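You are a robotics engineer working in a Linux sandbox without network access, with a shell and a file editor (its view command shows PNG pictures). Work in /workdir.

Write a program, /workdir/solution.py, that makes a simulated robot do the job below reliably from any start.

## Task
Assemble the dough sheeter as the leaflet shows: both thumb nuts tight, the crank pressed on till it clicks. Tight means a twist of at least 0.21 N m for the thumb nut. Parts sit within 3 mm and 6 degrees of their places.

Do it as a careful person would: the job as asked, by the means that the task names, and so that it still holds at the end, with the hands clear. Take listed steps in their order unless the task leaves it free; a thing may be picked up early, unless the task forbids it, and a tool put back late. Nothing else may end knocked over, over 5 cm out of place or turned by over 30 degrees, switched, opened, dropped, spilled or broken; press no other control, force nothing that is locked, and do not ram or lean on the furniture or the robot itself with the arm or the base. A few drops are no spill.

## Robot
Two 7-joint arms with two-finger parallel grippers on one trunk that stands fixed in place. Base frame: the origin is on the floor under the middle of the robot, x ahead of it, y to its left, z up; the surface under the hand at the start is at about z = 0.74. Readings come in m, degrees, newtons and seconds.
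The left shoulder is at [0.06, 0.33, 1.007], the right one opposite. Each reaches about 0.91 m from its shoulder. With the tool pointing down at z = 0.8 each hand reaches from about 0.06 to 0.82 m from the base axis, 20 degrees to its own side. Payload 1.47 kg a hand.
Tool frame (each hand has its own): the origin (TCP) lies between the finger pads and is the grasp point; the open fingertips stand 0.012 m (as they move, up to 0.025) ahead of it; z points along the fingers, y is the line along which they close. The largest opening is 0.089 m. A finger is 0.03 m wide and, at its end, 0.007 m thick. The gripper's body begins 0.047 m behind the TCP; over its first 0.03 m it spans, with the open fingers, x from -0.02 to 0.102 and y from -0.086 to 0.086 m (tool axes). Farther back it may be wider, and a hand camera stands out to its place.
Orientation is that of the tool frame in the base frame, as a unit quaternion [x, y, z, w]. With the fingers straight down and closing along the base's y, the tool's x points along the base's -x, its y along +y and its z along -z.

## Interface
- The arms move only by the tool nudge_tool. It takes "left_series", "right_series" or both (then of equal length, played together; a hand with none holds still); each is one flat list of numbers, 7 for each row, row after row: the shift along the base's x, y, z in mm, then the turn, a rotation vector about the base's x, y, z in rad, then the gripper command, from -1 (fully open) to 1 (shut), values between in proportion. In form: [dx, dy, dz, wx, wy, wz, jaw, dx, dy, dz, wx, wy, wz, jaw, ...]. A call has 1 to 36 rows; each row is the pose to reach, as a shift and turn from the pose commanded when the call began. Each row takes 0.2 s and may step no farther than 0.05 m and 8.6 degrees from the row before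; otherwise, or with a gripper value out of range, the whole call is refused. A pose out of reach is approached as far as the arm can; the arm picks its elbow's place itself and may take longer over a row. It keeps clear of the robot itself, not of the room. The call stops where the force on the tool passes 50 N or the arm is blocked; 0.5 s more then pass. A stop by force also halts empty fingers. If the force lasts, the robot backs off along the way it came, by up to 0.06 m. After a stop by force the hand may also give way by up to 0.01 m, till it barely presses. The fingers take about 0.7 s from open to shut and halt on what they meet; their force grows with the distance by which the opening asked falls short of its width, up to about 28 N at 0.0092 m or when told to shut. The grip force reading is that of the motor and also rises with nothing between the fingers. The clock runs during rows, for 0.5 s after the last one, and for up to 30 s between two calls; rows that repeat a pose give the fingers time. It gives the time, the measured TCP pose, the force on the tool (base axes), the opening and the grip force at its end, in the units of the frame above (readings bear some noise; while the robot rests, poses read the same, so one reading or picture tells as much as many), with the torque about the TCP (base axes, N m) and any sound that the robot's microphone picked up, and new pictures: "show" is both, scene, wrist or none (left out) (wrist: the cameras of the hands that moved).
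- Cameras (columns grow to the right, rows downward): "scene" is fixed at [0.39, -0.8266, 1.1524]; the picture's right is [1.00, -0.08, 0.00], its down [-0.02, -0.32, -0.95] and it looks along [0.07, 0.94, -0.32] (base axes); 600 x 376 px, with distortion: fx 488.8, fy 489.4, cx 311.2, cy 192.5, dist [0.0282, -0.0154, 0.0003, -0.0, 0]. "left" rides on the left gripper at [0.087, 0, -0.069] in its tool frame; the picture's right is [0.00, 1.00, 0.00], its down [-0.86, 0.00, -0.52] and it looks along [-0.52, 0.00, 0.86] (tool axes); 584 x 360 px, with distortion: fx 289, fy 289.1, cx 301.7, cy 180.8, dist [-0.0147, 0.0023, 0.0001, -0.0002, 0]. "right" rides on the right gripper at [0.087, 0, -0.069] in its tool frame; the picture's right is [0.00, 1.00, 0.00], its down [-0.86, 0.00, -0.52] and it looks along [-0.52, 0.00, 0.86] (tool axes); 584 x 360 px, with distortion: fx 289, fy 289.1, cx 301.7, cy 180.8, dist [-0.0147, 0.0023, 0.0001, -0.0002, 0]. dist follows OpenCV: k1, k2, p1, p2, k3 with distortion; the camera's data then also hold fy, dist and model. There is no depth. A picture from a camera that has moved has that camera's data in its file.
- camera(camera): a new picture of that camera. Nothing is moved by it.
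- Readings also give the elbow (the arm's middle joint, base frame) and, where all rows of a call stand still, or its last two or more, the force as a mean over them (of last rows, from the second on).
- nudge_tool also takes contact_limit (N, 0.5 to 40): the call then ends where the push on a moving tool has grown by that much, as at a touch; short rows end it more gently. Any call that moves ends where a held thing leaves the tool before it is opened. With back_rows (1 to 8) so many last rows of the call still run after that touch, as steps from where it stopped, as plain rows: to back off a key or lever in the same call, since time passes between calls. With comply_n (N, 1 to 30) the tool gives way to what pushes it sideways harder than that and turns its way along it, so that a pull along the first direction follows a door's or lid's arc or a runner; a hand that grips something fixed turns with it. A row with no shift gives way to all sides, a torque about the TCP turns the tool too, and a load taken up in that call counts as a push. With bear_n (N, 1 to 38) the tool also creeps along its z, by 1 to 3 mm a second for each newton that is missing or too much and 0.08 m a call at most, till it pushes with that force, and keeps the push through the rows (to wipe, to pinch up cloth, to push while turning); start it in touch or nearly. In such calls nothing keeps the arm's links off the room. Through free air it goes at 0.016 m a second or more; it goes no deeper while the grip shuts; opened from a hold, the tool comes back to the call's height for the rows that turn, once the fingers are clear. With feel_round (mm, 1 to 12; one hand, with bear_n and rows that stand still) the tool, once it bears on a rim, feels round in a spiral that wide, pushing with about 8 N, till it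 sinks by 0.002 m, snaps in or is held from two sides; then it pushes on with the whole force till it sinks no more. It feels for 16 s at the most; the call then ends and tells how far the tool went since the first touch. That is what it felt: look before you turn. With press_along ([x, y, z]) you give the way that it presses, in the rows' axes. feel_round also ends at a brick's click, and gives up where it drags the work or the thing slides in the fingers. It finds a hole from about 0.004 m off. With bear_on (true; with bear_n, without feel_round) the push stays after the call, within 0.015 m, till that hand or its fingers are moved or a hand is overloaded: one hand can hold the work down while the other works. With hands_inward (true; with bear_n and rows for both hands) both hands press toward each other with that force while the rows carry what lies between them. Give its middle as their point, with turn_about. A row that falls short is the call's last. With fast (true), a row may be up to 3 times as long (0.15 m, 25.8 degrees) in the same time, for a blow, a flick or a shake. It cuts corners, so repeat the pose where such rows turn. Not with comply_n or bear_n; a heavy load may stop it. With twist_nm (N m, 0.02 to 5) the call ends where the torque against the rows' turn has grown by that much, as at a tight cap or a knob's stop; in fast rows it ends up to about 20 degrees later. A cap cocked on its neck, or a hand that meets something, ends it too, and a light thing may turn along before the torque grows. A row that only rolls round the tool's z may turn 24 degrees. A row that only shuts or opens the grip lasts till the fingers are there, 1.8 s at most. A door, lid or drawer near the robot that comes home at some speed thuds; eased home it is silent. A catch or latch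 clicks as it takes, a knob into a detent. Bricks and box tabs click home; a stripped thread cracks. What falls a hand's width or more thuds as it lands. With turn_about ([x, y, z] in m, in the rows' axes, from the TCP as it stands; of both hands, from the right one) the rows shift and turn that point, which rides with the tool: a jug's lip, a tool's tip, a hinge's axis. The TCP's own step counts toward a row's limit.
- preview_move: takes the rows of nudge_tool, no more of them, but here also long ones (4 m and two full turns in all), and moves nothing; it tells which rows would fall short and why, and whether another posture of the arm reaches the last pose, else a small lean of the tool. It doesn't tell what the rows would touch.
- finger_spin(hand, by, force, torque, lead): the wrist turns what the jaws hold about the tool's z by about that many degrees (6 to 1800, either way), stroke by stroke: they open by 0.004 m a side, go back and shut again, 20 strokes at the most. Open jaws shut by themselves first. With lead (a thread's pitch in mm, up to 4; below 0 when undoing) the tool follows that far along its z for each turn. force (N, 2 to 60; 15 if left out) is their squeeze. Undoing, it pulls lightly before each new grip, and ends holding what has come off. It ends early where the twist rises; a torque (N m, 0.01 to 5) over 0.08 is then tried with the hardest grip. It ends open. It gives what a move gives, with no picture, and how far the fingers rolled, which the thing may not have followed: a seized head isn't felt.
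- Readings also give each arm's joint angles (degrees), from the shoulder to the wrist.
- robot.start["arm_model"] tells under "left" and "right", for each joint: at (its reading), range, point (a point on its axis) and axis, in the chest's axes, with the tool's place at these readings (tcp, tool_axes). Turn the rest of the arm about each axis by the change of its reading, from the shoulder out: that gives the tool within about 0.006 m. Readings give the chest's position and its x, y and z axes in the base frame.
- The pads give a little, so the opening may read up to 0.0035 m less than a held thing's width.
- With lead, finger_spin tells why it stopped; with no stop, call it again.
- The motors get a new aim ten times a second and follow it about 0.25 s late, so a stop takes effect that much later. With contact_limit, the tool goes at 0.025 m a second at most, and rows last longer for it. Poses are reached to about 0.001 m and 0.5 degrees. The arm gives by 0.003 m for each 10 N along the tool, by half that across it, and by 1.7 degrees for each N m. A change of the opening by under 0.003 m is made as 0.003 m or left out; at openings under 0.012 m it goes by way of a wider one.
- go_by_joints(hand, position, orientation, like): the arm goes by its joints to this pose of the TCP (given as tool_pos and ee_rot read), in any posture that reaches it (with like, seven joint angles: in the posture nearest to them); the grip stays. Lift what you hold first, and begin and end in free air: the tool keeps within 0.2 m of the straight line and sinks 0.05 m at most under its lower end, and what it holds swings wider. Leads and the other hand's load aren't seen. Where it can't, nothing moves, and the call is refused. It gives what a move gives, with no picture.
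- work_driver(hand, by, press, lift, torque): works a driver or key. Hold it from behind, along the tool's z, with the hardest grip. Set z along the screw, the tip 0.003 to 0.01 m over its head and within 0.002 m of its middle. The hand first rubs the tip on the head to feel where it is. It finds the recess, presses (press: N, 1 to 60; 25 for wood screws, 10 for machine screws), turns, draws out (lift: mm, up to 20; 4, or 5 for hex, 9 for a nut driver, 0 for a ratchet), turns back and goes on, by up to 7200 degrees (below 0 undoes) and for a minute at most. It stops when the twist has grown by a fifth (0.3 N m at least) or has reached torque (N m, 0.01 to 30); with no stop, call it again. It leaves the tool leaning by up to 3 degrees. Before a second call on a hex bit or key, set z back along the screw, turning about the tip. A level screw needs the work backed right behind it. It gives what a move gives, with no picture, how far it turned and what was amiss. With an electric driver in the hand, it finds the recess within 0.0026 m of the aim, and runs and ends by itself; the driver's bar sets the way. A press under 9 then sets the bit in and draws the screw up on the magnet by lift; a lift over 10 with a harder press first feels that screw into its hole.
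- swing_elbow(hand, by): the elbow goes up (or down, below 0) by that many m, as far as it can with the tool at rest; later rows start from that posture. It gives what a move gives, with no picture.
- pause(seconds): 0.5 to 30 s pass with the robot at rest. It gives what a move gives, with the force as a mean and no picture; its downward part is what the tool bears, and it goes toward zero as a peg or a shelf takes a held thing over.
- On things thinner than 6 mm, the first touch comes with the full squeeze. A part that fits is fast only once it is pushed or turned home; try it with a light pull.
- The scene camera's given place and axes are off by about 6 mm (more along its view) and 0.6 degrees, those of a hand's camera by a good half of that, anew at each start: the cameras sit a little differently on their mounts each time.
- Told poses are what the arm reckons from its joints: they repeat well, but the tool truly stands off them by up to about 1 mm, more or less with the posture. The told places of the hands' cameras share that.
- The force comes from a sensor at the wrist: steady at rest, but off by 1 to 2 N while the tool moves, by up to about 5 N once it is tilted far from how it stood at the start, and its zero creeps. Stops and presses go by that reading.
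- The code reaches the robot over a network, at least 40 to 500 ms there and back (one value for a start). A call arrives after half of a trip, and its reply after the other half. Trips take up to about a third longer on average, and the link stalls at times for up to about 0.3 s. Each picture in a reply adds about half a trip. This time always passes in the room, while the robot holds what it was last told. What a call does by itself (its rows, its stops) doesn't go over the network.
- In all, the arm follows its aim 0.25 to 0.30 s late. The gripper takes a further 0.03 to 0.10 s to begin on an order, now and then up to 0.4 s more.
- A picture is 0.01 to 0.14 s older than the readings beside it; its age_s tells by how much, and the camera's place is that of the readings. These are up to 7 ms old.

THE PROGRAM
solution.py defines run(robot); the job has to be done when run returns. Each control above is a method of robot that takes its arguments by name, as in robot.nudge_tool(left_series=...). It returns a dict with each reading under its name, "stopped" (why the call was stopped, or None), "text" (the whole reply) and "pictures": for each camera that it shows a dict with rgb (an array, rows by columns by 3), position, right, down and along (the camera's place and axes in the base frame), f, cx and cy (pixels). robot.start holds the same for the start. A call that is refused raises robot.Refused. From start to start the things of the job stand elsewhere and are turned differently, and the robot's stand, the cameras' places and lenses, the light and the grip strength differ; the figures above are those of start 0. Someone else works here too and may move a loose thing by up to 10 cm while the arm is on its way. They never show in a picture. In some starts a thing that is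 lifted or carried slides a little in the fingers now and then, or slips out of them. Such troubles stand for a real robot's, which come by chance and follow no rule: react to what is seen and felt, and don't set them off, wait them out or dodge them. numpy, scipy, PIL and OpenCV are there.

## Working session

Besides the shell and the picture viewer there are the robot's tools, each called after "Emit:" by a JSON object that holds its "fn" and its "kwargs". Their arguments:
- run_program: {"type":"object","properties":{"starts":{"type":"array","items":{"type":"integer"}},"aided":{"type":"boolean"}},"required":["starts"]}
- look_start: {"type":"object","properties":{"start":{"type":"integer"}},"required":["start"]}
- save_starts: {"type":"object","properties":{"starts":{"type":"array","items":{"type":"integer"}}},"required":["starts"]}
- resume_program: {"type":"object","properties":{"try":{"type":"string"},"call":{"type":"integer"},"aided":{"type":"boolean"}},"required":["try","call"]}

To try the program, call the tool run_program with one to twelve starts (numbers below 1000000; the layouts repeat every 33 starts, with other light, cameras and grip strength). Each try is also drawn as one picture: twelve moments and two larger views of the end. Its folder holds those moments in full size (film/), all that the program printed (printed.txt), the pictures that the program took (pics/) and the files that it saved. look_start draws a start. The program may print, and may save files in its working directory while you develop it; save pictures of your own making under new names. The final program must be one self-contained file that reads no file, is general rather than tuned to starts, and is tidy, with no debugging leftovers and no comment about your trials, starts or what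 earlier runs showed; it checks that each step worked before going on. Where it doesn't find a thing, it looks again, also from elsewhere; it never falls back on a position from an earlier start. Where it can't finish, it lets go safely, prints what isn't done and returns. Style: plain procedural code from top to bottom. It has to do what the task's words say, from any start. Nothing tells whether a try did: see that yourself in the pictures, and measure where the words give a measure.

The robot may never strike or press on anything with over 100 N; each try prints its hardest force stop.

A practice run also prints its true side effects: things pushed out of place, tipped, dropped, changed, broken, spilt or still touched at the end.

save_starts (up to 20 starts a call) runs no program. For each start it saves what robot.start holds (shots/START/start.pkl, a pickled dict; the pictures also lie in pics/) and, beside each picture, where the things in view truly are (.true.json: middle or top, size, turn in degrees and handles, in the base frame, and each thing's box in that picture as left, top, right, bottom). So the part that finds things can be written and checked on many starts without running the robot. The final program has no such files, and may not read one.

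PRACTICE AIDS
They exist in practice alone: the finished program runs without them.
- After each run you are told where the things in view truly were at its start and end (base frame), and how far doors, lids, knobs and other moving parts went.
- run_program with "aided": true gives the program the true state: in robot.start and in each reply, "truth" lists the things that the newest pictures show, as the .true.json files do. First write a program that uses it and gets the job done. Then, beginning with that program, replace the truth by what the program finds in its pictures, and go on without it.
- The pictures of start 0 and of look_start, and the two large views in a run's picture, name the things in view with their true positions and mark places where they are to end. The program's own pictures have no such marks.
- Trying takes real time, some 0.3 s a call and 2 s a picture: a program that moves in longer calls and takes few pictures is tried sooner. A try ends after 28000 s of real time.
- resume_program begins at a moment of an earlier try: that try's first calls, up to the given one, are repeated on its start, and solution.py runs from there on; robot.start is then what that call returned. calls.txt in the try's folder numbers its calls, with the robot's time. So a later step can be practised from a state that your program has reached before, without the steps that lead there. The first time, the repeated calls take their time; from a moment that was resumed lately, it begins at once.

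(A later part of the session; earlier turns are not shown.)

```bash
cd /workdir; cat dev/see.py
```

```text
from room import *

# ----------------------------------------------------------------------------------------------------------------
# Finding things in pictures, by their colours and edges
# ----------------------------------------------------------------------------------------------------------------

# Colours are told against the board's wood, as coolness, greenness and brightness: (share, middle, spread).
COLOUR_AXES = np.array([[-0.52, -0.33, 0.85], [-0.85, 1.37, -0.52], [0, 1, 0]], np.float32).T
COLOURS = {
    "wood": [(0.85, (0, 0, 0.02), (0.037, 0.015, 0.14)), (0.15, (-0.03, -0.014, -0.4), (0.08, 0.025, 0.35))],
    "green": [(0.85, (0.38, 0.175, 0.16), (0.025, 0.022, 0.16)), (0.15, (0.34, 0.18, -0.25), (0.045, 0.032, 0.3))],
    "blue": [(0.5, (0.97, 0.26, -0.36), (0.07, 0.05, 0.3)), (0.4, (0.74, 0.12, -0.35), (0.12, 0.06, 0.4)),
             (0.1, (1.17, 0.41, -0.93), (0.12, 0.09, 0.35))],
    "brass": [(0.4, (-1.17, 0.37, -0.83), (0.35, 0.14, 0.3)), (0.35, (-0.61, 0.22, -0.38), (0.14, 0.07, 0.3)),
              (0.25, (-0.3, 0.17, 0.1), (0.18, 0.07, 0.4))],
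    "dark": [(0.5, (0.4, 0.01, -0.8), (0.04, 0.025, 0.27)), (0.4, (0.16, -0.01, -1.4), (0.13, 0.045, 0.37)),
             (0.1, (0.37, 0.08, -1.3), (0.07, 0.07, 0.4))],
    "white": [(0.4, (0.37, 0.01, 0.4), (0.03, 0.015, 0.15)), (0.3, (0.3, 0.01, -0.05), (0.05, 0.025, 0.2)),
              (0.3, (0.2, 0.01, -0.3), (0.1, 0.035, 0.3))],
    "steel": [(0.4, (0.4, 0, 0.3), (0.03, 0.018, 0.25)), (0.25, (0.36, 0.03, -0.02), (0.025, 0.025, 0.13)),
              (0.15, (0.1, -0.01, -0.3), (0.11, 0.025, 0.2)), (0.2, (0.33, 0.05, -0.28), (0.06, 0.055, 0.3)),
              (0.03, (0.33, 0.03, -0.9), (0.04, 0.025, 0.35))],
    "flour": [(0.6, (0.02, 0.042, -0.24), (0.05, 0.023, 0.18)), (0.4, (0.15, 0.065, 0.1), (0.05, 0.03, 0.25))],
    "red": [(1.0, (-0.3, -0.8, -1.0), (0.2, 0.22, 0.35))],
    "print": [(0.7, (0.35, 0.0, 0.2), (0.05, 0.03, 0.3)), (0.3, (0.55, 0.08, -0.4), (0.25, 0.1, 0.5))],
}
TABLE_FRONT, SAMPLES = -228.0, (64, 200)
DIRECTIONS = np.array([(np.sqrt(1 - z * z) * np.cos(2.39996 * k), np.sqrt(1 - z * z) * np.sin(2.39996 * k), z)
                       for k, z in enumerate(np.linspace(-0.997, 0.997, 300))], np.float32)
chance = np.random.default_rng(0)


def guess_wood(pixels):
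    """The wood's colour under a camera's cast: one that abounds in a picture together with the table's green."""
    coolness, greenness = np.arange(-0.7, 0.25, 0.02), np.arange(-0.2, 0.42, 0.01)
    counts = cv2.GaussianBlur(np.histogram2d(pixels[:, 0], pixels[:, 1], (coolness, greenness))[0], (0, 0), 1.5)
    across, along = np.round(np.divide(COLOURS["green"][0][1][:2], (0.02, 0.01))).astype(int)
    both = counts[:-across, :-along] * counts[across:, along:]
    i, j = np.unravel_index(both.argmax(), both.shape)
    return np.array([coolness[i], greenness[j], 4.9])


def read_colours(view):
    """Adds to a view how well each pixel fits each colour."""
    features = np.log(view["image"] + 4) @ COLOUR_AXES
    some = features[::3, ::3].reshape(-1, 3)
    wood = world["wood", view["hand"]] if ("wood", view["hand"]) in world else guess_wood(some)
    for radius in (0.14, 0.1, 0.07):
        near = (np.hypot(some[:, 0] - wood[0], 2.5 * (some[:, 1] - wood[1])) < radius) & (some[:, 2] > 4.2)
        wood = np.median(some[near], axis=0) if near.sum() > 800 else wood
    world["wood", view["hand"]] = wood
    features = cv2.split(features - wood.astype(np.float32))
    view["likeness"] = {
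        colour: sum(np.float32(share / np.prod(widths)) * (1 + sum(
            ((f - np.float32(m)) / np.float32(w)) ** 2 for f, m, w in zip(features, middle, widths)) / 12) ** -7.5
            for share, middle, widths in blobs).astype(np.float16) for colour, blobs in COLOURS.items()}


def read_edges(view):
    """Adds to a view maps of its edges by their direction, widely and narrowly blurred."""
    gx, gy = (cv2.Sobel(view["image"], cv2.CV_32F, k, 1 - k, scale=0.125) for k in (1, 0))
    xx, yy, xy = (gx * gx).sum(axis=2), (gy * gy).sum(axis=2), (gx * gy).sum(axis=2)
    slope, angle = np.sqrt((xx + yy + np.hypot(xx - yy, 2 * xy)) / 2), np.arctan2(2 * xy, xx - yy) / 2
    across, pixels = np.dstack([np.cos(angle), np.sin(angle)]), all_pixels(view)
    peak = (slope >= sample(slope, pixels + across)) & (slope >= sample(slope, pixels - across))
    strength = peak * slope ** 2 / (slope ** 2 + (2 + 0.03 * view["image"].mean(axis=2)) ** 2)
    layers = [strength * np.sin(angle - np.float32(k * np.pi / 8)) ** 6 for k in range(8)]
    view["lines"] = [np.array([np.clip(cv2.GaussianBlur(layer, (0, 0), blur) * (620 * blur), 0, 255)
                               for layer in layers]).astype(np.uint8) for blur in (2.8, 1.1)]


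def all_pixels(view):
    return np.dstack(np.meshgrid(*(np.arange(n, dtype=np.float32) for n in view["image"].shape[1::-1])))


def paint_of(name, piece):
    return PAINT[name][min(piece, len(PAINT[name]) - 1)]


def scene(view, known, favour=3.0):
    """A view with what the known bodies make of it: their depth, and how well each pixel does without a new thing.

    favour tells how much they are preferred where a new thing would have the same colour.
    """
    if "lines" not in view:
        read_colours(view)
        read_edges(view)
    pixels, likeness = all_pixels(view), {colour: np.float32(fits) for colour, fits in view["likeness"].items()}
    depth, expected = np.full(pixels.shape[:2], 3000, np.float32), np.zeros(pixels.shape[:2], np.float32)
    for shape, T in known:
        back = inverse(T)
        eye = apply(back, view["eye"][:3, 3])
        for k, (piece, planes) in enumerate(zip(shape["pieces"], np.split(shape["planes"], shape["starts"][1:]))):
            corners, z = project(view, apply(T, piece))
            low, high = (np.clip(v, 0, pixels.shape[1::-1]).astype(int)
                         for v in (corners.min(axis=0), corners.max(axis=0) + 2))
            cells = np.s_[low[1]:high[1], low[0]:high[0]]
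            if z.max() > 20 and (high > low).all():
                ways = rays(view, pixels[cells]).reshape(-1, 3) @ T[:3, :3]
                hit = np.concatenate([ray_hits({"planes": planes, "starts": [0]}, eye, eye + ways[first:first + 8000])
                                      for first in range(0, len(ways), 8000)]).reshape(depth[cells].shape)
                nearer = hit < depth[cells]
                depth[cells][nearer] = hit[nearer]
                expected[cells][nearer] = likeness[paint_of(shape["name"], k)][cells][nearer]
    low, high = (apply(inverse(world["frame"]), on_level(view, pixels, TABLE + z))[..., 0] - TABLE_FRONT
                 if "frame" in world else np.ones_like(depth) for z in (0, 45))
    otherwise = (0.5 * (likeness["wood"] + likeness["green"]) + 0.03 * sum(likeness.values()) + 0.2
                 + (low < 0) * likeness["dark"] + favour * cv2.dilate(expected, np.ones((2, 2))))
    return view | {"depth": np.where(view["covered"], 0, depth), "otherwise": otherwise, "known": known,
                   "blind": view["covered"] | (np.maximum(low, high) < -25), "gloom": low < 0}


def evidence(seen, colour):
    """For each pixel of a scene, from -127 to 127: does it show something new in this colour?

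    Beyond the table's front edge the pixels tell nothing, nor for dark things in the gloom just past it.
    """
    if colour not in seen:
        odds = np.log((np.float32(seen["likeness"][colour]) + 0.01) / seen["otherwise"])
        blind = seen["blind"] | (seen["gloom"] & (colour == "dark"))
        seen[colour] = np.where(blind, 0, 127 * np.tanh(odds / 2.5)).round().astype(np.int8)
    return seen[colour]


@functools.cache
def templates(name, count):
    """For each direction of view: points on the shape's visible faces and edges, and the area and length of these."""
    shape, colours, draw = SHAPES[name], sorted(set(PAINT[name])), np.random.default_rng(0)
    centre, edges, rows = middle_of(name), shape["edges"], []
    for way in DIRECTIONS:
        eye, side = centre + way * max(300, 2.5 * shape["radius"]), swing(Z, way)
        outline = (shape["corners"] - centre) @ side[:, :2]
        low, size = 1.1 * outline.min(axis=0), 1.1 * np.ptp(outline, axis=0)
        aims = centre + (low + size * (np.arange(4 * count)[:, None] * (0.7548777, 0.5698403) % 1)) @ side[:, :2].T
        shares = ray_hits(shape, eye, aims)
        hits = np.flatnonzero(np.isfinite(shares.min(axis=1)))
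        faces = np.resize(hits, count)
        facing = np.einsum("nk,nfk->nf", eye - edges[:, 0], edges[:, 2:]) > 0
        index = np.flatnonzero(np.where(shape["rounded"], facing[:, 0] != facing[:, 1], True))
        index = index[ray_hits(shape, eye, edges[index, 0]).min(axis=1) >= 1]
        worth = np.linalg.norm(np.cross(edges[index, 1], way), axis=1)
        worth *= np.where(facing[index, 0] != facing[index, 1], 1, 0.6)
        rims = index[np.searchsorted(np.cumsum(worth), (np.arange(count) + draw.random()) / count * worth.sum())]
        rows.append((np.vstack([eye + (aims[faces] - eye) * shares[faces].min(axis=1)[:, None], edges[rims, 0],
                                edges[rims, 0] + edges[rims, 1]]),
                     [colours.index(paint_of(name, k)) for k in shares[faces].argmin(axis=1)],
                     size.prod() * len(hits) / (4 * count), worth.sum() * shape["step"]))
    points, paints, areas, lengths = (np.array(column) for column in zip(*rows))
    return points.astype(np.float32), paints, areas, lengths, colours


def judge(name, poses, scenes, sharp=1, paint=1.0):
    """How well a shape at each pose explains the scenes, and the most that it could earn with what is in sight."""
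    count = SAMPLES[sharp]
    points, paints, areas, lengths, colours = templates(name, count)
    earned, possible = np.zeros(len(poses)), np.zeros(len(poses))
    for seen in scenes:
        local = (inverse(seen["eye"]) @ poses).astype(np.float32)
        way = -np.einsum("nij,ni->nj", local[:, :3, :3], local[:, :3, :3] @ middle_of(name) + local[:, :3, 3])
        k = (way.astype(np.float32) @ DIRECTIONS.T).argmax(axis=1)
        x, y, z = (local[:, :3, :3] @ points[k].transpose(0, 2, 1) + local[:, :3, 3:]).transpose(1, 0, 2)
        K, (height, width) = seen["K"].astype(np.float32), seen["depth"].shape
        u, v = (a / np.maximum(z, 1) * K[i, i] + (K[i, 2] + 0.5) for i, a in enumerate((x, y)))
        faces, rims, tips = (np.s_[:, n * count:(n + 1) * count] for n in range(3))
        turn = np.rint(np.arctan2(v[tips] - v[rims], u[tips] - u[rims]) * (8 / np.pi)).astype(np.int32) % 8
        u, v, z = (a[:, :2 * count] for a in (u, v, z))
        cell = np.clip(v, 0, height - 1).astype(np.int32) * width + np.clip(u, 0, width - 1).astype(np.int32)
        shown = (u > 2) & (u < width - 2) & (v > 2) & (v < height - 2) & (z < seen["depth"].ravel()[cell] + 5)
        colour = sum(evidence(seen, c).ravel()[cell[faces]] * (paints[k] == n)
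                     for n, c in enumerate(colours)) / np.float32(127)
        line = seen["lines"][sharp].ravel()[turn * (width * height) + cell[rims]] / np.float32(255)
        nearness = np.sqrt(300 / np.maximum(z[:, 0], 100)) / count
        area, length = nearness * areas[k] * paint / 7, nearness * lengths[k]
        earned += area * (colour * shown[faces]).sum(axis=1) + length * ((line - 0.25) * shown[rims]).sum(axis=1)
        possible += area * (shown[faces] & (colour != 0)).sum(axis=1) + 0.75 * length * shown[rims].sum(axis=1)
    return earned, possible


def ground(points):
    """The height of the table, the board or the frame's foot under the points."""
    if "frame" not in world:
        return np.full(points.shape[:-1], TABLE + BOARD_THICK + 3)
    x, y, _ = np.moveaxis(apply(inverse(world["frame"]), points), -1, 0)
    return board_level() + np.where((abs(x + 25) > 152) | (abs(y) > 417), -BOARD_THICK,
                                    np.where((abs(x) < 81) & (abs(y) < 104), 13.8, 0))


def settled(name, poses, flat):
    """The poses, with the flat ones put down on the ground and the others kept from sinking into it."""
    if name == "frame" and not flat.any():
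        return poses
    corners = SHAPES[name]["corners"]
    corners = apply_each(poses, corners[::1 + len(corners) // 40])
    gap = (corners[..., 2] - ground(corners)).min(axis=1)
    poses = poses.copy()
    poses[:, 2, 3] -= np.where(flat, gap, np.minimum(gap + 2, 0))
    return poses


def jiggled(poses, centre, twists):
    turns = Rotation.from_rotvec(twists[:, 3:]).as_matrix() @ poses[:, :3, :3]
    moved = poses.copy()
    moved[:, :3, :3] = turns
    moved[:, :3, 3] += twists[:, :3] + (poses[:, :3, :3] - turns) @ centre
    return moved


def climb(name, poses, flat, scenes, stages):
    """Improves many guesses at once by small random changes, keeping fewer of them from stage to stage."""
    centre, size = middle_of(name), min(SHAPES[name]["radius"], 70)
    for count, step, sharp in stages:
        merit = judge(name, poses, scenes, sharp)[0]
        order = np.argsort(-merit * np.where(flat, 1.03, 1))
        order = order[np.argsort(np.where(flat[order], np.cumsum(flat[order]), np.cumsum(~flat[order])))][:count]
        poses, flat, merit = poses[order], flat[order], merit[order]
        tries = max(3, 240 // len(poses))
        for _ in range(4):
            level = np.repeat(flat, tries)
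            twists = chance.normal(size=(len(level), 6)) * (chance.random((len(level), 6)) < 0.6) * step
            twists[:, 3:] *= 1.5 / size
            twists[level, 3:5] = 0
            new = settled(name, jiggled(np.repeat(poses, tries, axis=0), centre, twists), level)
            gains = judge(name, new, scenes, sharp)[0].reshape(-1, tries)
            better = gains.max(axis=1) > merit
            poses[better] = new[(np.arange(len(poses)) * tries + gains.argmax(axis=1))[better]]
            merit = np.maximum(merit, gains.max(axis=1))
    return poses, flat, merit


def guesses(name, seed, count):
    """Poses round a point: lying flat on one of the shape's sides, or leaning any way."""
    rests = np.array([swing(down, -Z) for down in RESTS[name]])[chance.integers(len(RESTS[name]), size=count)]
    flat = (np.arange(count) % 2 == 0) | (name == "frame")
    lean = chance.normal(size=(count, 3)) * (~flat * chance.choice((0.02, 0.2, 0.5), count))[:, None]
    turns = (Rotation.from_rotvec(np.outer(chance.random(count) * 2 * np.pi, Z))
             * Rotation.from_rotvec(lean)).as_matrix() @ rests
    key = SHAPES[name]["pieces"][-1].mean(axis=0) if name == "crank handle" else middle_of(name)
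    poses = np.tile(np.eye(4), (count, 1, 1))
    poses[:, :3, :3] = turns
    poses[:, :3, 3] = seed - turns @ key + chance.normal(size=(count, 3)) * (*[SHAPES[name]["radius"] / 7] * 2, 4)
    return settled(name, poses, flat), flat


def polished(name, T, flat, scenes):
    belief = spread((3, 3, 1), (0.2, 0.2, 8)) if flat else spread(3, 6)
    return fit(SHAPES[name], T, scenes, (3, 2.5, 2, 2, 1.5, 1.5), belief, scenes[0]["known"])


def search(name, seed, scenes, thorough=False):
    """The best pose for a shape near a point, what it earns, and which share that is of what it could."""
    size = np.sqrt(SHAPES[name]["radius"] / 25)
    stages = [(240, 4 * size, 0), (160, 2.5, 0)] if thorough else [(90, 4 * size, 0)]
    poses, flat, merit = climb(name, *guesses(name, seed, 4000 if thorough else 1500), scenes,
                               stages + [(40, 2.5 * size, 0), (20, 1.5, 0), (12, 1, 1)])
    best = [np.where(flat == kind, merit, -1e6).argmax() for kind in np.unique(flat)]
    poses = np.array([poses[k] @ T for k in best for T in [np.eye(4), *LOOKALIKES.get(name, ())]])
    flat = np.repeat(flat[best], len(poses) // len(best))
    if not flat.all():
        poses, flat = np.concatenate([poses, poses[flat]]), np.r_[flat, ~flat[flat]]
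    poses, flat, merit = climb(name, settled(name, poses, flat), flat, scenes,
                               [(len(poses), 2.5, 0), (len(poses), 1.2, 1), (6, 0.6, 1)])
    poses, on_edges = zip(*[polished(name, T, level, scenes) for T, level in zip(poses, flat)])
    earned, possible = judge(name, np.array(poses), scenes)
    k = (earned * np.where(flat, 1.04, 1)).argmax()
    return {"name": name, "pose": poses[k], "flat": flat[k], "merit": earned[k],
            "share": min(earned[k] / (possible[k] + 30), 1.5 * on_edges[k])}


def seeds(name, scenes, middle, reach, heights):
    """Points in a square at which the scenes agree that there is a patch in the shape's colour, the clearest first."""
    narrowest = min(np.ptp(SHAPES[name]["corners"], axis=0)[:2])
    size = {"crank handle": 16, "frame": 130}.get(name, narrowest)
    colours = PAINT[name][-1:] if name == "crank handle" else set(PAINT[name])
    x, y = (np.arange(middle[k] - reach[k], middle[k] + reach[k], 4.0) for k in (0, 1))
    grid = np.stack(np.meshgrid(x, y, [0.0], indexing="ij"), axis=-1)[:, :, 0]
    grid[..., 2] = ground(grid)
    layers = []
    for height in heights:
        total, count = np.zeros(grid.shape[:2], np.float32), np.zeros(grid.shape[:2], np.float32)
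        for seen in scenes:
            pixels, depth = project(seen, grid + Z * height)
            shown = in_picture(seen, pixels) & (depth < sample(seen["depth"], pixels))
            value = sample(np.max([evidence(seen, colour) for colour in colours], axis=0) / np.float32(127), pixels)
            total, count = total + shown * value, count + shown * abs(value)
        layers.append(cv2.GaussianBlur(total / (count + 0.7), (0, 0), size / 14))
    best, height = np.max(layers, axis=0), np.array(heights)[np.argmax(layers, axis=0)]
    peaks = (best > 0.05) & (best == cv2.dilate(best, np.ones((2 * int(size / 5) + 1,) * 2)))
    return (grid + Z * height[..., None])[peaks][np.argsort(-best[peaks])]


def showing(scenes, point, most=4):
    """The scenes that show a point best."""
    def clearness(seen):
        pixels, depth = project(seen, point + box((-10, 10), (-10, 10), (0, 10))[None])
        return (in_picture(seen, pixels) & (depth < sample(seen["depth"], pixels) + 10)).mean() / depth.mean()
    return sorted([seen for seen in scenes if clearness(seen) > 0], key=clearness, reverse=True)[:most]


def overlap(a, b):
    shares = []
    for outer, inner in ((a, b), (b, a)):
        points = apply(inverse(outer["pose"]) @ inner["pose"], SHAPES[inner["name"]]["edges"][:, 0])
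        shares.append((depth_outside(SHAPES[outer["name"]], points) < 2).mean())
    return max(shares)


def find(views, names, middle, reach, heights=(12, 25, 45)):
    """Looks for parts in a rectangle round a point, the big ones first, and adds those it finds to the things."""
    names, found = list(names), []
    for big, enough, spare in ((True, 0.45, 2), (True, 0.33, 4), (False, 0.45, 2), (False, 0.28, 5)):
        wanted = sorted({name for name in names if (SHAPES[name]["radius"] > 50) == big})
        scenes = [scene(view, bodies()) for view in views if wanted]
        finds = [search(name, seed, showing(scenes, seed)) for name in wanted
                 for seed in seeds(name, scenes, middle, reach, heights)[:names.count(name) + spare]]
        for thing in finds:
            thing["share"] -= 0.1 * sum(name == thing["name"] and np.linalg.norm(place - thing["pose"][:3, 3]) < 50
                                        for name, place in world["misses"])
        for thing in sorted(finds, key=lambda f: -f["merit"] * f["share"]):
            if (thing["name"] in names and thing["share"] > enough and all(overlap(thing, f) < 0.1 for f in found)
                    and abs(thing["pose"][1, 3] - world["frame"][1, 3]) < WALL_Y):
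                names.remove(thing["name"])
                found.append(thing | {"state": "loose"})
                things.append(found[-1])
    return found


def doubt(name, T, poses):
    """What poses lose in share for being far from T; things sink more readily than they move sideways."""
    shift = apply_each(poses, middle_of(name)[None])[:, 0] - apply(T, middle_of(name))
    turn = np.linalg.norm(poses[:, :3, :3] - T[:3, :3], axis=(1, 2))
    return 0.09 * np.tanh(np.linalg.norm(shift * (0.22, 0.22, 0.06), axis=1)) + 0.12 * np.tanh(4 * turn)


def refind(name, T, scenes, wide, narrow, axes=np.eye(3)):
    """Finds a shape again near a pose, and the share of it that the scenes bear out.

    wide and narrow tell how far off it may be and how far it likely is, in mm along the axes and degrees round them.
    """
    turn, shape, known = np.kron(np.eye(2), axes), SHAPES[name], scenes[0]["known"]
    scale, belief = np.r_[wide[:3], np.radians(wide[3:])], turn @ spread(narrow[:3], narrow[3:]) @ turn.T
    starts = [T, fit(shape, T, scenes, (12, 10, 8, 6), belief / 4, known)[0]]
    for paint in (1.0, 0.25, 0.05):
        poses, most = T[None], judge(name, T[None], scenes, 0, paint)[1] + 30
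        for count, shrink, sharp in ((1200, 1, 0), (500, 0.3, 0), (300, 0.12, 1), (200, 0.05, 1)):
            twists = chance.normal(size=(count, 6)) * (chance.random((count, 6)) < 0.55) * scale * shrink @ turn.T
            parents = poses[chance.integers(len(poses), size=count)]
            poses = np.concatenate([poses, jiggled(parents, middle_of(name), twists)])
            poses = poses[np.argsort(doubt(name, T, poses) - judge(name, poses, scenes, sharp, paint)[0] / most)[:10]]
        starts.append(poses[0])
    fits = [fit(shape, start, scenes, (4, 3, 3, 2, 2, 1.5, 1.5), belief, known) for start in starts]
    poses, on_edges = (np.array(column) for column in zip(*fits))
    earned, possible = judge(name, poses, scenes, 1, 0.5)
    shares = (earned / (possible.max() + 30) + on_edges) / 2
    k = (shares - doubt(name, T, poses)).argmax()
    return poses[k], shares[k]
```

View /workdir/runs/041_start1006/film.png

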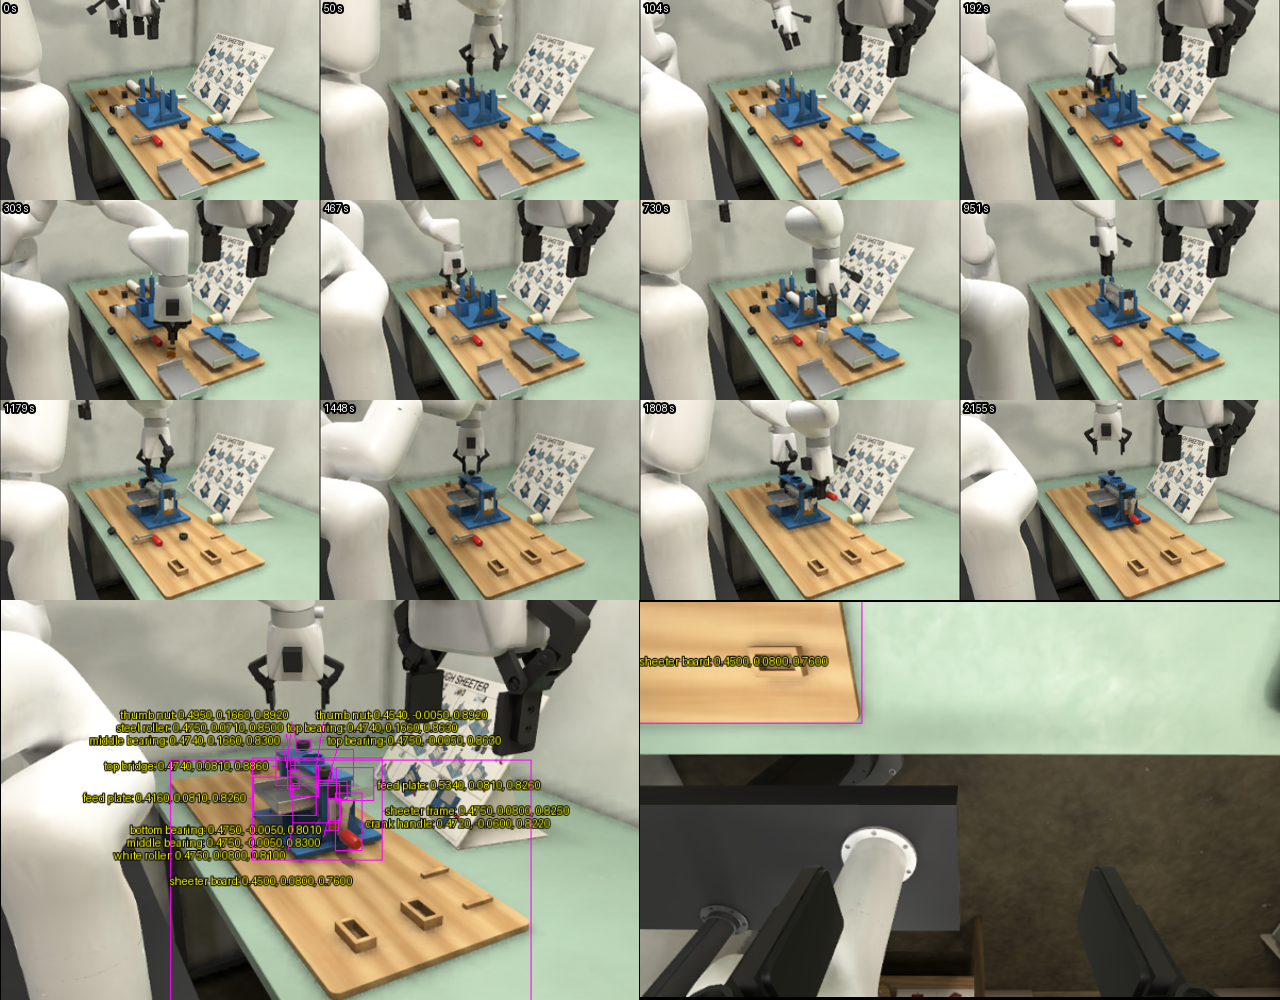

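```bash
cd /workdir; ls runs/041_start1006 runs/041_start1006/film; ls runs/041_start1006/pics | tail -80 | tr '\n' ' '; awk 'NR>780' runs/041_start1006/calls.txt | cut -c1-170
```

```text
runs/041_start1006:
calls.txt
film
film.png
pics
printed.txt
solution.py

runs/041_start1006/film:
00_0s.png
01_50s.png
02_104s.png
03_192s.png
04_303s.png
05_467s.png
06_730s.png
07_951s.png
08_1179s.png
09_1448s.png
10_1808s.png
11_2155s.png
808_right.json 808_right.png 811_right.json 811_right.png 815_right.json 815_right.png 818_right.json 818_right.png 825_left.json 825_left.png 833_left.json 833_left.png 842_left.json 842_left.png 846_left.json 846_left.png 852_left.json 852_left.png 863_left.json 863_left.png 867_left.json 867_left.png 871_left.json 871_left.png 874_left.json 874_left.png 878_left.json 878_left.png 882_left.json 882_left.png 886_left.json 886_left.png 891_left.json 891_left.png 895_left.json 895_left.png 900_left.json 900_left.png 903_left.json 903_left.png 906_left.json 906_left.png 909_left.json 909_left.png 912_left.json 912_left.png 920_right.json 920_right.png 923_right.json 923_right.png 926_right.json 926_right.png 929_right.json 929_right.png 932_right.json 932_right.png 936_right.json 936_right.png 940_right.json 940_right.png 948_left.json 948_left.png 954_left.json 954_left.png 959_left.json 959_left.png 962_left.json 962_left.png 966_left.json 966_left.png 969_left.json 969_left.png 972_left.json 972_left.png 975_left.json 975_left.png 978_left.json 978_left.png 981_left.json 981_left.png 781 1919.3 s nudge_tool
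782 1919.6 s camera
783 1930.8 s preview_move
784 1934.8 s nudge_tool
785 1938.2 s nudge_tool
786 1939.4 s nudge_tool
787 1942.3 s nudge_tool
788 1942.6 s camera
789 1944.1 s nudge_tool
790 1946.5 s nudge_tool
791 1948.1 s nudge_tool
792 1950.1 s nudge_tool
793 1950.6 s preview_move
794 1953.0 s nudge_tool
795 1954.5 s nudge_tool
796 1955.0 s preview_move
797 1959.2 s nudge_tool
798 1960.2 s nudge_tool
799 1960.5 s camera
800 1961.1 s preview_move
801 1964.9 s nudge_tool
802 1966.1 s nudge_tool
803 1966.4 s camera
804 1968.5 s preview_move
805 1972.5 s nudge_tool
806 1973.9 s nudge_tool
807 1974.2 s camera
808 1976.9 s preview_move
809 1979.2 s nudge_tool
810 1979.5 s camera
811 1980.1 s preview_move
812 1984.3 s nudge_tool
813 1986.5 s nudge_tool
814 1986.8 s camera
815 1989.0 s preview_move
816 1992.1 s nudge_tool
817 1993.6 s nudge_tool
818 1993.8 s camera
819 1994.5 s preview_move
820 1998.1 s nudge_tool
821 1999.2 s nudge_tool
822 1999.5 s camera
823 2001.2 s preview_move
824 2006.2 s nudge_tool
825 2008.0 s nudge_tool
826 2008.3 s camera
827 2011.8 s swing_elbow
828 2012.2 s preview_move
829 2014.8 s nudge_tool
830 2015.1 s camera
831 2015.7 s preview_move
832 2019.6 s nudge_tool
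833 2020.6 s nudge_tool
834 2022.0 s nudge_tool
835 2022.3 s camera
836 2024.5 s preview_move
837 2028.1 s nudge_tool
838 2028.4 s camera
839 2029.1 s preview_move
840 2031.8 s nudge_tool
841 2032.1 s camera
842 2032.7 s preview_move
843 2036.1 s nudge_tool
844 2036.3 s camera
845 2037.0 s preview_move
846 2040.0 s nudge_tool
847 2040.2 s camera
848 2044.4 s swing_elbow
849 2044.7 s preview_move
850 2047.9 s nudge_tool
851 2049.2 s swing_elbow
852 2049.6 s preview_move
853 2053.8 s nudge_tool
854 2055.3 s nudge_tool
855 2055.5 s camera
856 2056.1 s preview_move
857 2059.1 s nudge_tool
858 2059.4 s camera
859 2060.0 s preview_move
860 2063.8 s nudge_tool
861 2064.1 s camera
862 2064.7 s preview_move
863 2067.7 s nudge_tool
864 2068.0 s camera
865 2070.8 s preview_move
866 2073.6 s nudge_tool
867 2073.8 s camera
868 2074.5 s preview_move
869 2078.5 s nudge_tool
870 2079.9 s nudge_tool
871 2080.2 s camera
872 2080.8 s preview_move
873 2086.4 s nudge_tool
874 2089.4 s nudge_tool
875 2089.6 s camera
876 2091.7 s preview_move
877 2097.5 s nudge_tool
878 2099.0 s swing_elbow
879 2099.3 s preview_move
880 2102.3 s nudge_tool
881 2104.5 s nudge_tool
882 2106.0 s nudge_tool
883 2106.3 s camera
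884 2106.9 s preview_move
885 2110.9 s nudge_tool
886 2112.1 s nudge_tool
887 2113.5 s nudge_tool
888 2113.7 s camera
889 2114.4 s preview_move
890 2118.2 s nudge_tool
891 2122.3 s nudge_tool
892 2123.5 s nudge_tool
893 2123.7 s camera
894 2126.0 s preview_move
895 2129.6 s nudge_tool
896 2129.8 s camera
897 2130.5 s preview_move
898 2133.7 s nudge_tool
899 2135.0 s nudge_tool
900 2135.3 s camera
901 2135.9 s preview_move
902 2139.2 s nudge_tool
903 2139.4 s camera
904 2140.1 s preview_move
905 2142.9 s nudge_tool
906 2143.2 s camera
907 2143.8 s preview_move
908 2146.3 s nudge_tool
909 2146.6 s camera
910 2147.3 s preview_move
911 2150.1 s nudge_tool
912 2150.4 s camera
913 2151.0 s preview_move
914 2154.0 s nudge_tool
915 2154.3 s camera
```

```bash
cd /workdir; cat tmp/last.py; cat dev/find.py
```

```text
import sys,glob,os,cv2,numpy as np
ims=[]
for d in sys.argv[2:]:
    fs=sorted(glob.glob(f'/workdir/runs/{d}/pics/*.png'),key=lambda f:int(os.path.basename(f).split('_')[0]))[-int(sys.argv[1]):]
    for f in fs:
        im=np.ascontiguousarray(cv2.imread(f)[::-1,::-1]); cv2.putText(im,d+' '+os.path.basename(f),(3,14),0,.45,(0,0,255),1,cv2.LINE_AA); ims.append(im)
while len(ims)%2: ims.append(ims[0]*0)
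cv2.imwrite('/workdir/tmp/l.png',np.vstack([np.hstack(ims[i:i+2]) for i in range(0,len(ims),2)]))
from plan import *

# ----------------------------------------------------------------------------------------------------------------
# Looking round
# ----------------------------------------------------------------------------------------------------------------

KIT = ["white roller", "steel roller", "top bridge", "crank handle", "flour duster"] + 2 * [
    "bottom bearing", "middle bearing", "top bearing", "feed plate", "thumb nut"]
# Points to look at on a hand's own side of the frame (x, y), for a first look round and for a wider one.
ROUNDS = ([(60, 200), (60, 400), (-110, 380), (-110, 170)],
          [(-150, 20), (160, 60), (170, 300), (60, 520), (-140, 520), (-30, 280), (0, 60)])
# How far the rollers, and the crank with them, can slide along their axes.
END_PLAY = 3.0


def loose(name=None):
    return [thing for thing in things if thing["state"] == "loose" and name in (None, thing["name"])]


def missing():
    names = list(KIT)
    for thing in things:
        names.remove(thing["name"])
    return names


def hands_for(point):
    """Both hands, the one nearer to a point first."""
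    return sorted(HANDS, key=lambda hand: np.linalg.norm(point - arms[hand]["points"][0]))


def find_leaflet(views):
    """Tries the leaflet in all places on the table behind the board."""
    scenes = [scene(view, [body for body in bodies() if body[0]["name"] != "leaflet"]) for view in views]
    poses = world["frame"] @ [pose((x, y, -BOARD_THICK), rot(Z, yaw)) for x in range(140, 421, 14)
                              for y in range(-300, 301, 20) for yaw in range(-40, 41, 5)]
    poses = climb("leaflet", poses, np.ones(len(poses), bool), scenes, [(60, 4, 0), (30, 2, 0), (12, 1, 1)])[0]
    poses = np.array([polished("leaflet", T, True, scenes)[0] for T in poses])
    earned, possible = judge("leaflet", poses, scenes)
    if (earned / (possible + 30))[earned.argmax()] > 0.33:
        world["leaflet"] = poses[earned.argmax()]


def find_frame():
    """Looks at the table from high up, from further places if need be, till the frame shows."""
    views = []
    for x, y, pitch in ((430, 230, 15), (400, 200, 35), (330, 260, 0)):
        for hand in HANDS[::-1]:
            target = np.array((x, y * SIDES[hand], 1230)) + 500 * rot(Y, pitch) @ -Z * (-1, 1, 1)
            if travel(hand, looking_at(target, 180, -pitch, 500), rest=2):
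                views.append(look(hand))
        scenes = [scene(view, bodies()) for view in views]
        finds = [search("frame", seed, showing(scenes, seed))
                 for seed in seeds("frame", scenes, (550, 0), (350, 450), (30,))[:3]]
        found = max((found for found in finds if found["share"] > 0.33), key=lambda f: f["merit"], default=None)
        if found:
            world["frame"] = found["pose"] @ pose(turn=rot(Z, 180 * (found["pose"][0, 0] < 0)))
            world["wall"] = world["frame"][1, 3] + WALL_Y
            find_leaflet(views)
            return True
    return False


def circle_frame(hand, distance, pitches):
    take_turn(hand)
    views = []
    for pitch in pitches:
        views += filter(None, [look_at(hand, apply(world["frame"], 50 * Z), distance, pitch, views)])
    return views


def calibration_views(hand):
    """Looks at the frame from three sides, and learns from that how the hand's camera sits."""
    for attempt in range(3):
        arms[hand]["mount"] = np.eye(4)
        views = circle_frame(hand, 260 + 25 * attempt, (10, 40, 40))
        sightings = [refind("frame", world["frame"], [scene(view, [])], (10, 10, 8, 0.5, 0.5, 2), (5, 5, 5, 2, 2, 2))[0]
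                     for view in views]
        if len(views) > 1:
            frame, slip = calibrate(hand, views, sightings)
            if slip < 0.8:
                return views, frame
    return views, world["frame"]


def look_round(hand, spots, pitch=15):
    take_turn(hand)
    return list(filter(None, (look_at(hand, apply(world["frame"], (x, y * SIDES[hand], 0)), 330, pitch)
                              for x, y in spots)))


def survey():
    """Finds the frame, the leaflet and the parts."""
    if not find_frame():
        return False
    views, frames = [], []
    for hand in HANDS[::-1]:
        near, world["frame"] = calibration_views(hand)
        views, frames = views + near + look_round(hand, ROUNDS[0]), frames + [world["frame"]]
    world["frame"] = twisted(frames[0], twist_between(*frames) / 2)
    find_leaflet(views)
    find(views, missing(), apply(world["frame"], (-10, 0, 0)), (230, 520))
    return True


def landmarks():
    """The bodies by which to tell where the frame is, with their seats: itself, and the bridge once that is on."""
    return [("frame", np.eye(4))] + [(thing["name"], thing["seat"]) for thing in things
                                     if thing["name"] == "top bridge" and thing["state"] == "mounted"]


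def follow_frame():
    """After a bump: finds the frame anew from high up, and takes what lies on the board to have gone with it."""
    views, before, share = circle_frame(world["turn"], 330, (15, 35, 45)), world["frame"], 0
    name, seat = landmarks()[-1]
    riders = [thing for thing in loose() if ground(centre_of(thing)) > board_level() - 1]
    for reach in (35, 15, 5) if views else ():
        known = [body for body in bodies(*loose()) if body[0]["name"] != name and reach < 10]
        T, share = refind(name, world["frame"] @ seat, [scene(view, known) for view in views],
                          (reach, reach, 0, 0, 0, reach / 8), (4, 4, 0.5, 0.1, 0.1, 1.5))
        world["frame"] = twisted(before, twist_between(before, T @ inverse(seat)) * (1, 1, 0, 0, 0, 1))
    world.update(frame=world["frame"] if share > 0.33 else before, bumped=False)
    for thing in riders:
        thing["pose"] = world["frame"] @ inverse(before) @ thing["pose"]


def in_full_sight(view, thing):
    pixels = project(view, apply(thing["pose"], SHAPES[thing["name"]]["corners"]))[0]
    return (in_picture(view, pixels).all() and not view["covered"][tuple(pixels.astype(int).T[::-1])].any()
            and hidden(view["eye"][:3, 3], core_of(thing), bodies(thing)).mean() < 0.2)


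def drop_stale(views, *left_out):
    """Forgets the loose things that the views show to be gone from their places."""
    scenes = [scene(view, bodies(*loose())) for view in views]
    for thing in loose():
        verdicts = [judge(thing["name"], thing["pose"][None], [seen], 0)
                    for seen in scenes if in_full_sight(seen, thing)]
        shares = [earned[0] / possible[0] for earned, possible in verdicts if possible[0] > 60]
        if shares and max(shares) < 0.03 and not any(thing is other for other in left_out):
            lose(thing)


def lose(thing):
    """Forgets a thing. If it had been seen where it now doesn't show, such a sight counts for less from now on."""
    things[:] = [other for other in things if other is not thing]
    world["last seen", thing["name"]] = centre_of(thing)
    if thing["share"] > 0:
        world["misses"].append((thing["name"], thing["pose"][:3, 3]))


def hunt(name):
    """Looks for a part that isn't where it was last known to be: near there first, then all over the table."""
    last = world.pop(("last seen", name), None)
    if last is not None:
        hand, views = hands_for(last)[0], []
        take_turn(hand)
        for _ in range(2):
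            views += filter(None, [look_at(hand, np.r_[last[:2], board_level()], 330, 25, views)])
        drop_stale(views)
        find(views, missing(), last, (240, 240))
    for spots, pitch in ((ROUNDS[0], 15), (None, 45), (ROUNDS[1], 15), (ROUNDS[0] + ROUNDS[1], 40)):
        for hand in sorted(HANDS, key=lambda hand: hand != world["turn"]):
            if name in missing() and spots:
                views = look_round(hand, spots, pitch)
                drop_stale(views)
                find(views, missing(), apply(world["frame"], (20, 290 * SIDES[hand], 0)), (260, 370))
            elif name in missing():
                views = circle_frame(hand, 280, (15, pitch, pitch))
                find(views, missing(), world["frame"][:3, 3], (130, 150), (12, 35, 60, 85, 110, 135))
    return name not in missing()


def inspect(thing):
    """Takes a close look at a loose thing, and tells whether it was there."""
    name, centre, views = thing["name"], centre_of(thing), []
    distance, found = 190 if SHAPES[name]["radius"] < 50 else 250, {"share": 0}
    seed = apply(thing["pose"], SHAPES[name]["pieces"][-1].mean(axis=0)) if name == "crank handle" else centre
    near, far = hands_for(centre)
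    for count in (2, 1):
        hand = near if views or count == 2 else far
        take_turn(hand)
        for _ in range(count):
            views += filter(None, [look_at(hand, centre, distance, 30, views, thing)])
        if not views:
            continue
        scenes = [scene(view, bodies(thing)) for view in views]
        found = search(name, seed, scenes, True)
        T, share = refind(name, thing["pose"], scenes, (3, 3, 3, 5, 5, 5), (2, 2, 2, 4, 4, 4))
        if judge(name, T[None], scenes)[0][0] > 1.1 * found["merit"]:
            found.update(pose=T, share=share)
        if found["share"] > 0.38:
            break
    there = found["share"] > 0.3
    if there:
        thing.update(found)
    else:
        lose(thing)
    drop_stale(views, thing)
    find(views, missing(), centre, (160, 160))
    return there


def frame_in(view):
    """The frame's pose as a view shows it, or else the bridge on it. Where the board has slid, that is noted."""
    arm, narrow = arms[view["hand"]], (1.2, 1.2, 1, 0.15, 0.15, 0.3)
    held = [(SHAPES[arm["held"]["name"]], view["tool"] @ arm["in hand"])] if arm["held"] else []
    for (name, seat), enough in zip(landmarks(), (250, 90)):
        known = held + [body for body in bodies() if body[0]["name"] != name]
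        if len(seen_edges(view, SHAPES[name], world["frame"] @ seat, known)) >= enough:
            T, share = refind(name, world["frame"] @ seat, [scene(view, known)], (6, 10, 0, 0, 0, 1.2), narrow)
            if share > 0.33:
                slide = twist_between(world["frame"], T @ inverse(seat)) * (1, 1, 0, 0, 0, 1)
                world["frame"] = twisted(world["frame"], slide * np.clip(np.linalg.norm(slide[:2]) / 2.5, 0.15, 1))
                return T @ inverse(seat)
    known = held + [body for body in bodies() if body[0]["name"] != "frame"]
    return fit(SHAPES["frame"], world["frame"], [view], (3, 2, 1.5, 1.5), spread(narrow[:3], narrow[3:]), known)[0]


def see_in_hand(view):
    """Corrects where the held part sits between the fingers; tells whether it showed."""
    arm = arms[view["hand"]]
    T, share = refind(arm["held"]["name"], view["tool"] @ arm["in hand"], [scene(view, bodies(), 0.7)],
                      (6, 0, 8, 0, 13, 0), (1.2, 0.5, 1.5, 0.7, 3, 0.7), view["tool"][:3, :3])
    if share > 0.24:
        arm["in hand"] = inverse(view["tool"]) @ T
    return share > 0.24


def see_in_seat(hand, thing, seat):
    """Where a part that was let go at a seat now is, in the frame's axes; None if it doesn't show there."""
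    name, views, seen, before = thing["name"], [], None, thing["pose"]
    wide = {"crank handle": (2, 6, 2, 2, 40, 2)}.get(name, (3, 3, 14, 6, 6, 5))
    narrow = {"crank handle": (0.7, 2, 0.7, 1, 10, 1)}.get(name, (1, 1, 2, 1.5, 1.5, 1.5))
    take_turn(hand)
    for _ in range(3):
        thing["pose"] = world["frame"] @ seat
        view = look_at(hand, centre_of(thing), 180 if SHAPES[name]["radius"] < 50 else 240, 45, views, thing)
        if view:
            shown = frame_in(view)
            view["eye"] = world["frame"] @ inverse(shown) @ view["eye"]
            views.append(view)
            scenes = [scene(view, bodies(thing), 0.7) for view in views]
            T, share = refind(name, world["frame"] @ seat, scenes, wide, narrow)
            seen = inverse(world["frame"]) @ T if share > 0.26 else None
            if share > 0.36 and sits(name, seen, seat):
                break
    thing["pose"] = before if seen is None else world["frame"] @ seen
    return seen


def sits(name, T, seat):
    """Whether a part at pose T (frame's axes) is in a seat; a nut may be anywhere on its stud's thread."""
    if T is None:
        return False
    off = T[:3, 3] - seat[:3, 3]
    if name == "thumb nut":
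        off[2] = T[2, 3] - np.clip(T[2, 3], NUT_DOWN, NUT_ON_STUD + 1)
    if name == "crank handle":
        off[1] -= np.clip(off[1], -END_PLAY, 0)
    axes = [Y] if name == "crank handle" else [ROUND[name]] if name in ROUND else [X, Z]
    return np.linalg.norm(off) < 2.6 and all((T[:3, :3] @ axis) @ axis > np.cos(np.radians(5)) for axis in axes)
```

```bash
cd /workdir; cat > tmp/grid.py <<'EOF'
import sys,glob,os,cv2,numpy as np
d=sys.argv[1]; a,b=int(sys.argv[2]),int(sys.argv[3])
fs=sorted(glob.glob(f'/workdir/runs/{d}/pics/*.png'),key=lambda f:int(os.path.basename(f).split('_')[0]))
fs=[f for f in fs if a<=int(os.path.basename(f).split('_')[0])<=b]
ims=[]
for f in fs:
    im=np.ascontiguousarray(cv2.imread(f)[::-1,::-1]); im=cv2.resize(im,(438,270),interpolation=cv2.INTER_AREA); cv2.putText(im,os.path.basename(f),(3,14),0,.45,(0,0,255),1,cv2.LINE_AA); ims.append(im)
while len(ims)%3: ims.append(ims[0]*0)
cv2.imwrite('/workdir/tmp/g.png',np.vstack([np.hstack(ims[i:i+3]) for i in range(0,len(ims),3)]))
EOF
python3 tmp/grid.py 041_start1006 790 870; awk 'NR>720 && NR<=800' runs/041_start1006/calls.txt | cut -c1-170 | tr '\n' ';'
```

```text
721 1770.1 s camera;722 1772.2 s nudge_tool;723 1774.1 s nudge_tool;724 1792.7 s nudge_tool;725 1793.1 s preview_move;726 1797.5 s nudge_tool;727 1800.2 s nudge_tool;728 1802.2 s nudge_tool;729 1804.6 s nudge_tool;730 1808.1 s nudge_tool;731 1809.1 s nudge_tool;732 1810.5 s nudge_tool;733 1811.6 s nudge_tool;734 1813.0 s nudge_tool;735 1814.8 s nudge_tool;736 1815.1 s preview_move;737 1818.7 s nudge_tool;738 1819.9 s nudge_tool;739 1820.5 s preview_move;740 1823.7 s nudge_tool;741 1824.8 s nudge_tool;742 1825.1 s camera;743 1826.7 s preview_move;744 1830.5 s nudge_tool;745 1830.8 s camera;746 1832.5 s preview_move;747 1838.5 s nudge_tool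;748 1838.8 s camera;749 1840.6 s preview_move;750 1843.0 s nudge_tool;751 1844.8 s nudge_tool;752 1845.1 s camera;753 1845.7 s preview_move;754 1850.3 s nudge_tool;755 1850.6 s camera;756 1871.1 s preview_move;757 1876.1 s nudge_tool;758 1876.5 s preview_move;759 1881.1 s nudge_tool;760 1883.9 s nudge_tool;761 1886.3 s nudge_tool;762 1886.6 s camera;763 1888.4 s nudge_tool;764 1890.8 s nudge_tool;765 1892.2 s nudge_tool;766 1894.2 s nudge_tool;767 1894.5 s preview_move;768 1899.1 s nudge_tool;769 1901.8 s nudge_tool;770 1902.1 s camera;771 1903.6 s nudge_tool;772 1905.9 s nudge_tool;773 1907.3 s nudge_tool;774 1908.3 s nudge_tool;775 1909.7 s nudge_tool;776 1910.2 s preview_move;777 1913.0 s nudge_tool;778 1913.3 s camera;779 1913.9 s preview_move;780 1917.9 s nudge_tool;781 1919.3 s nudge_tool;782 1919.6 s camera;783 1930.8 s preview_move;784 1934.8 s nudge_tool;785 1938.2 s nudge_tool;786 1939.4 s nudge_tool;787 1942.3 s nudge_tool;788 1942.6 s camera;789 1944.1 s nudge_tool;790 1946.5 s nudge_tool;791 1948.1 s nudge_tool;792 1950.1 s nudge_tool;793 1950.6 s preview_move;794 1953.0 s nudge_tool;795 1954.5 s nudge_tool;796 1955.0 s preview_move;797 1959.2 s nudge_tool;798 1960.2 s nudge_tool;799 1960.5 s camera;800 1961.1 s preview_move;
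```

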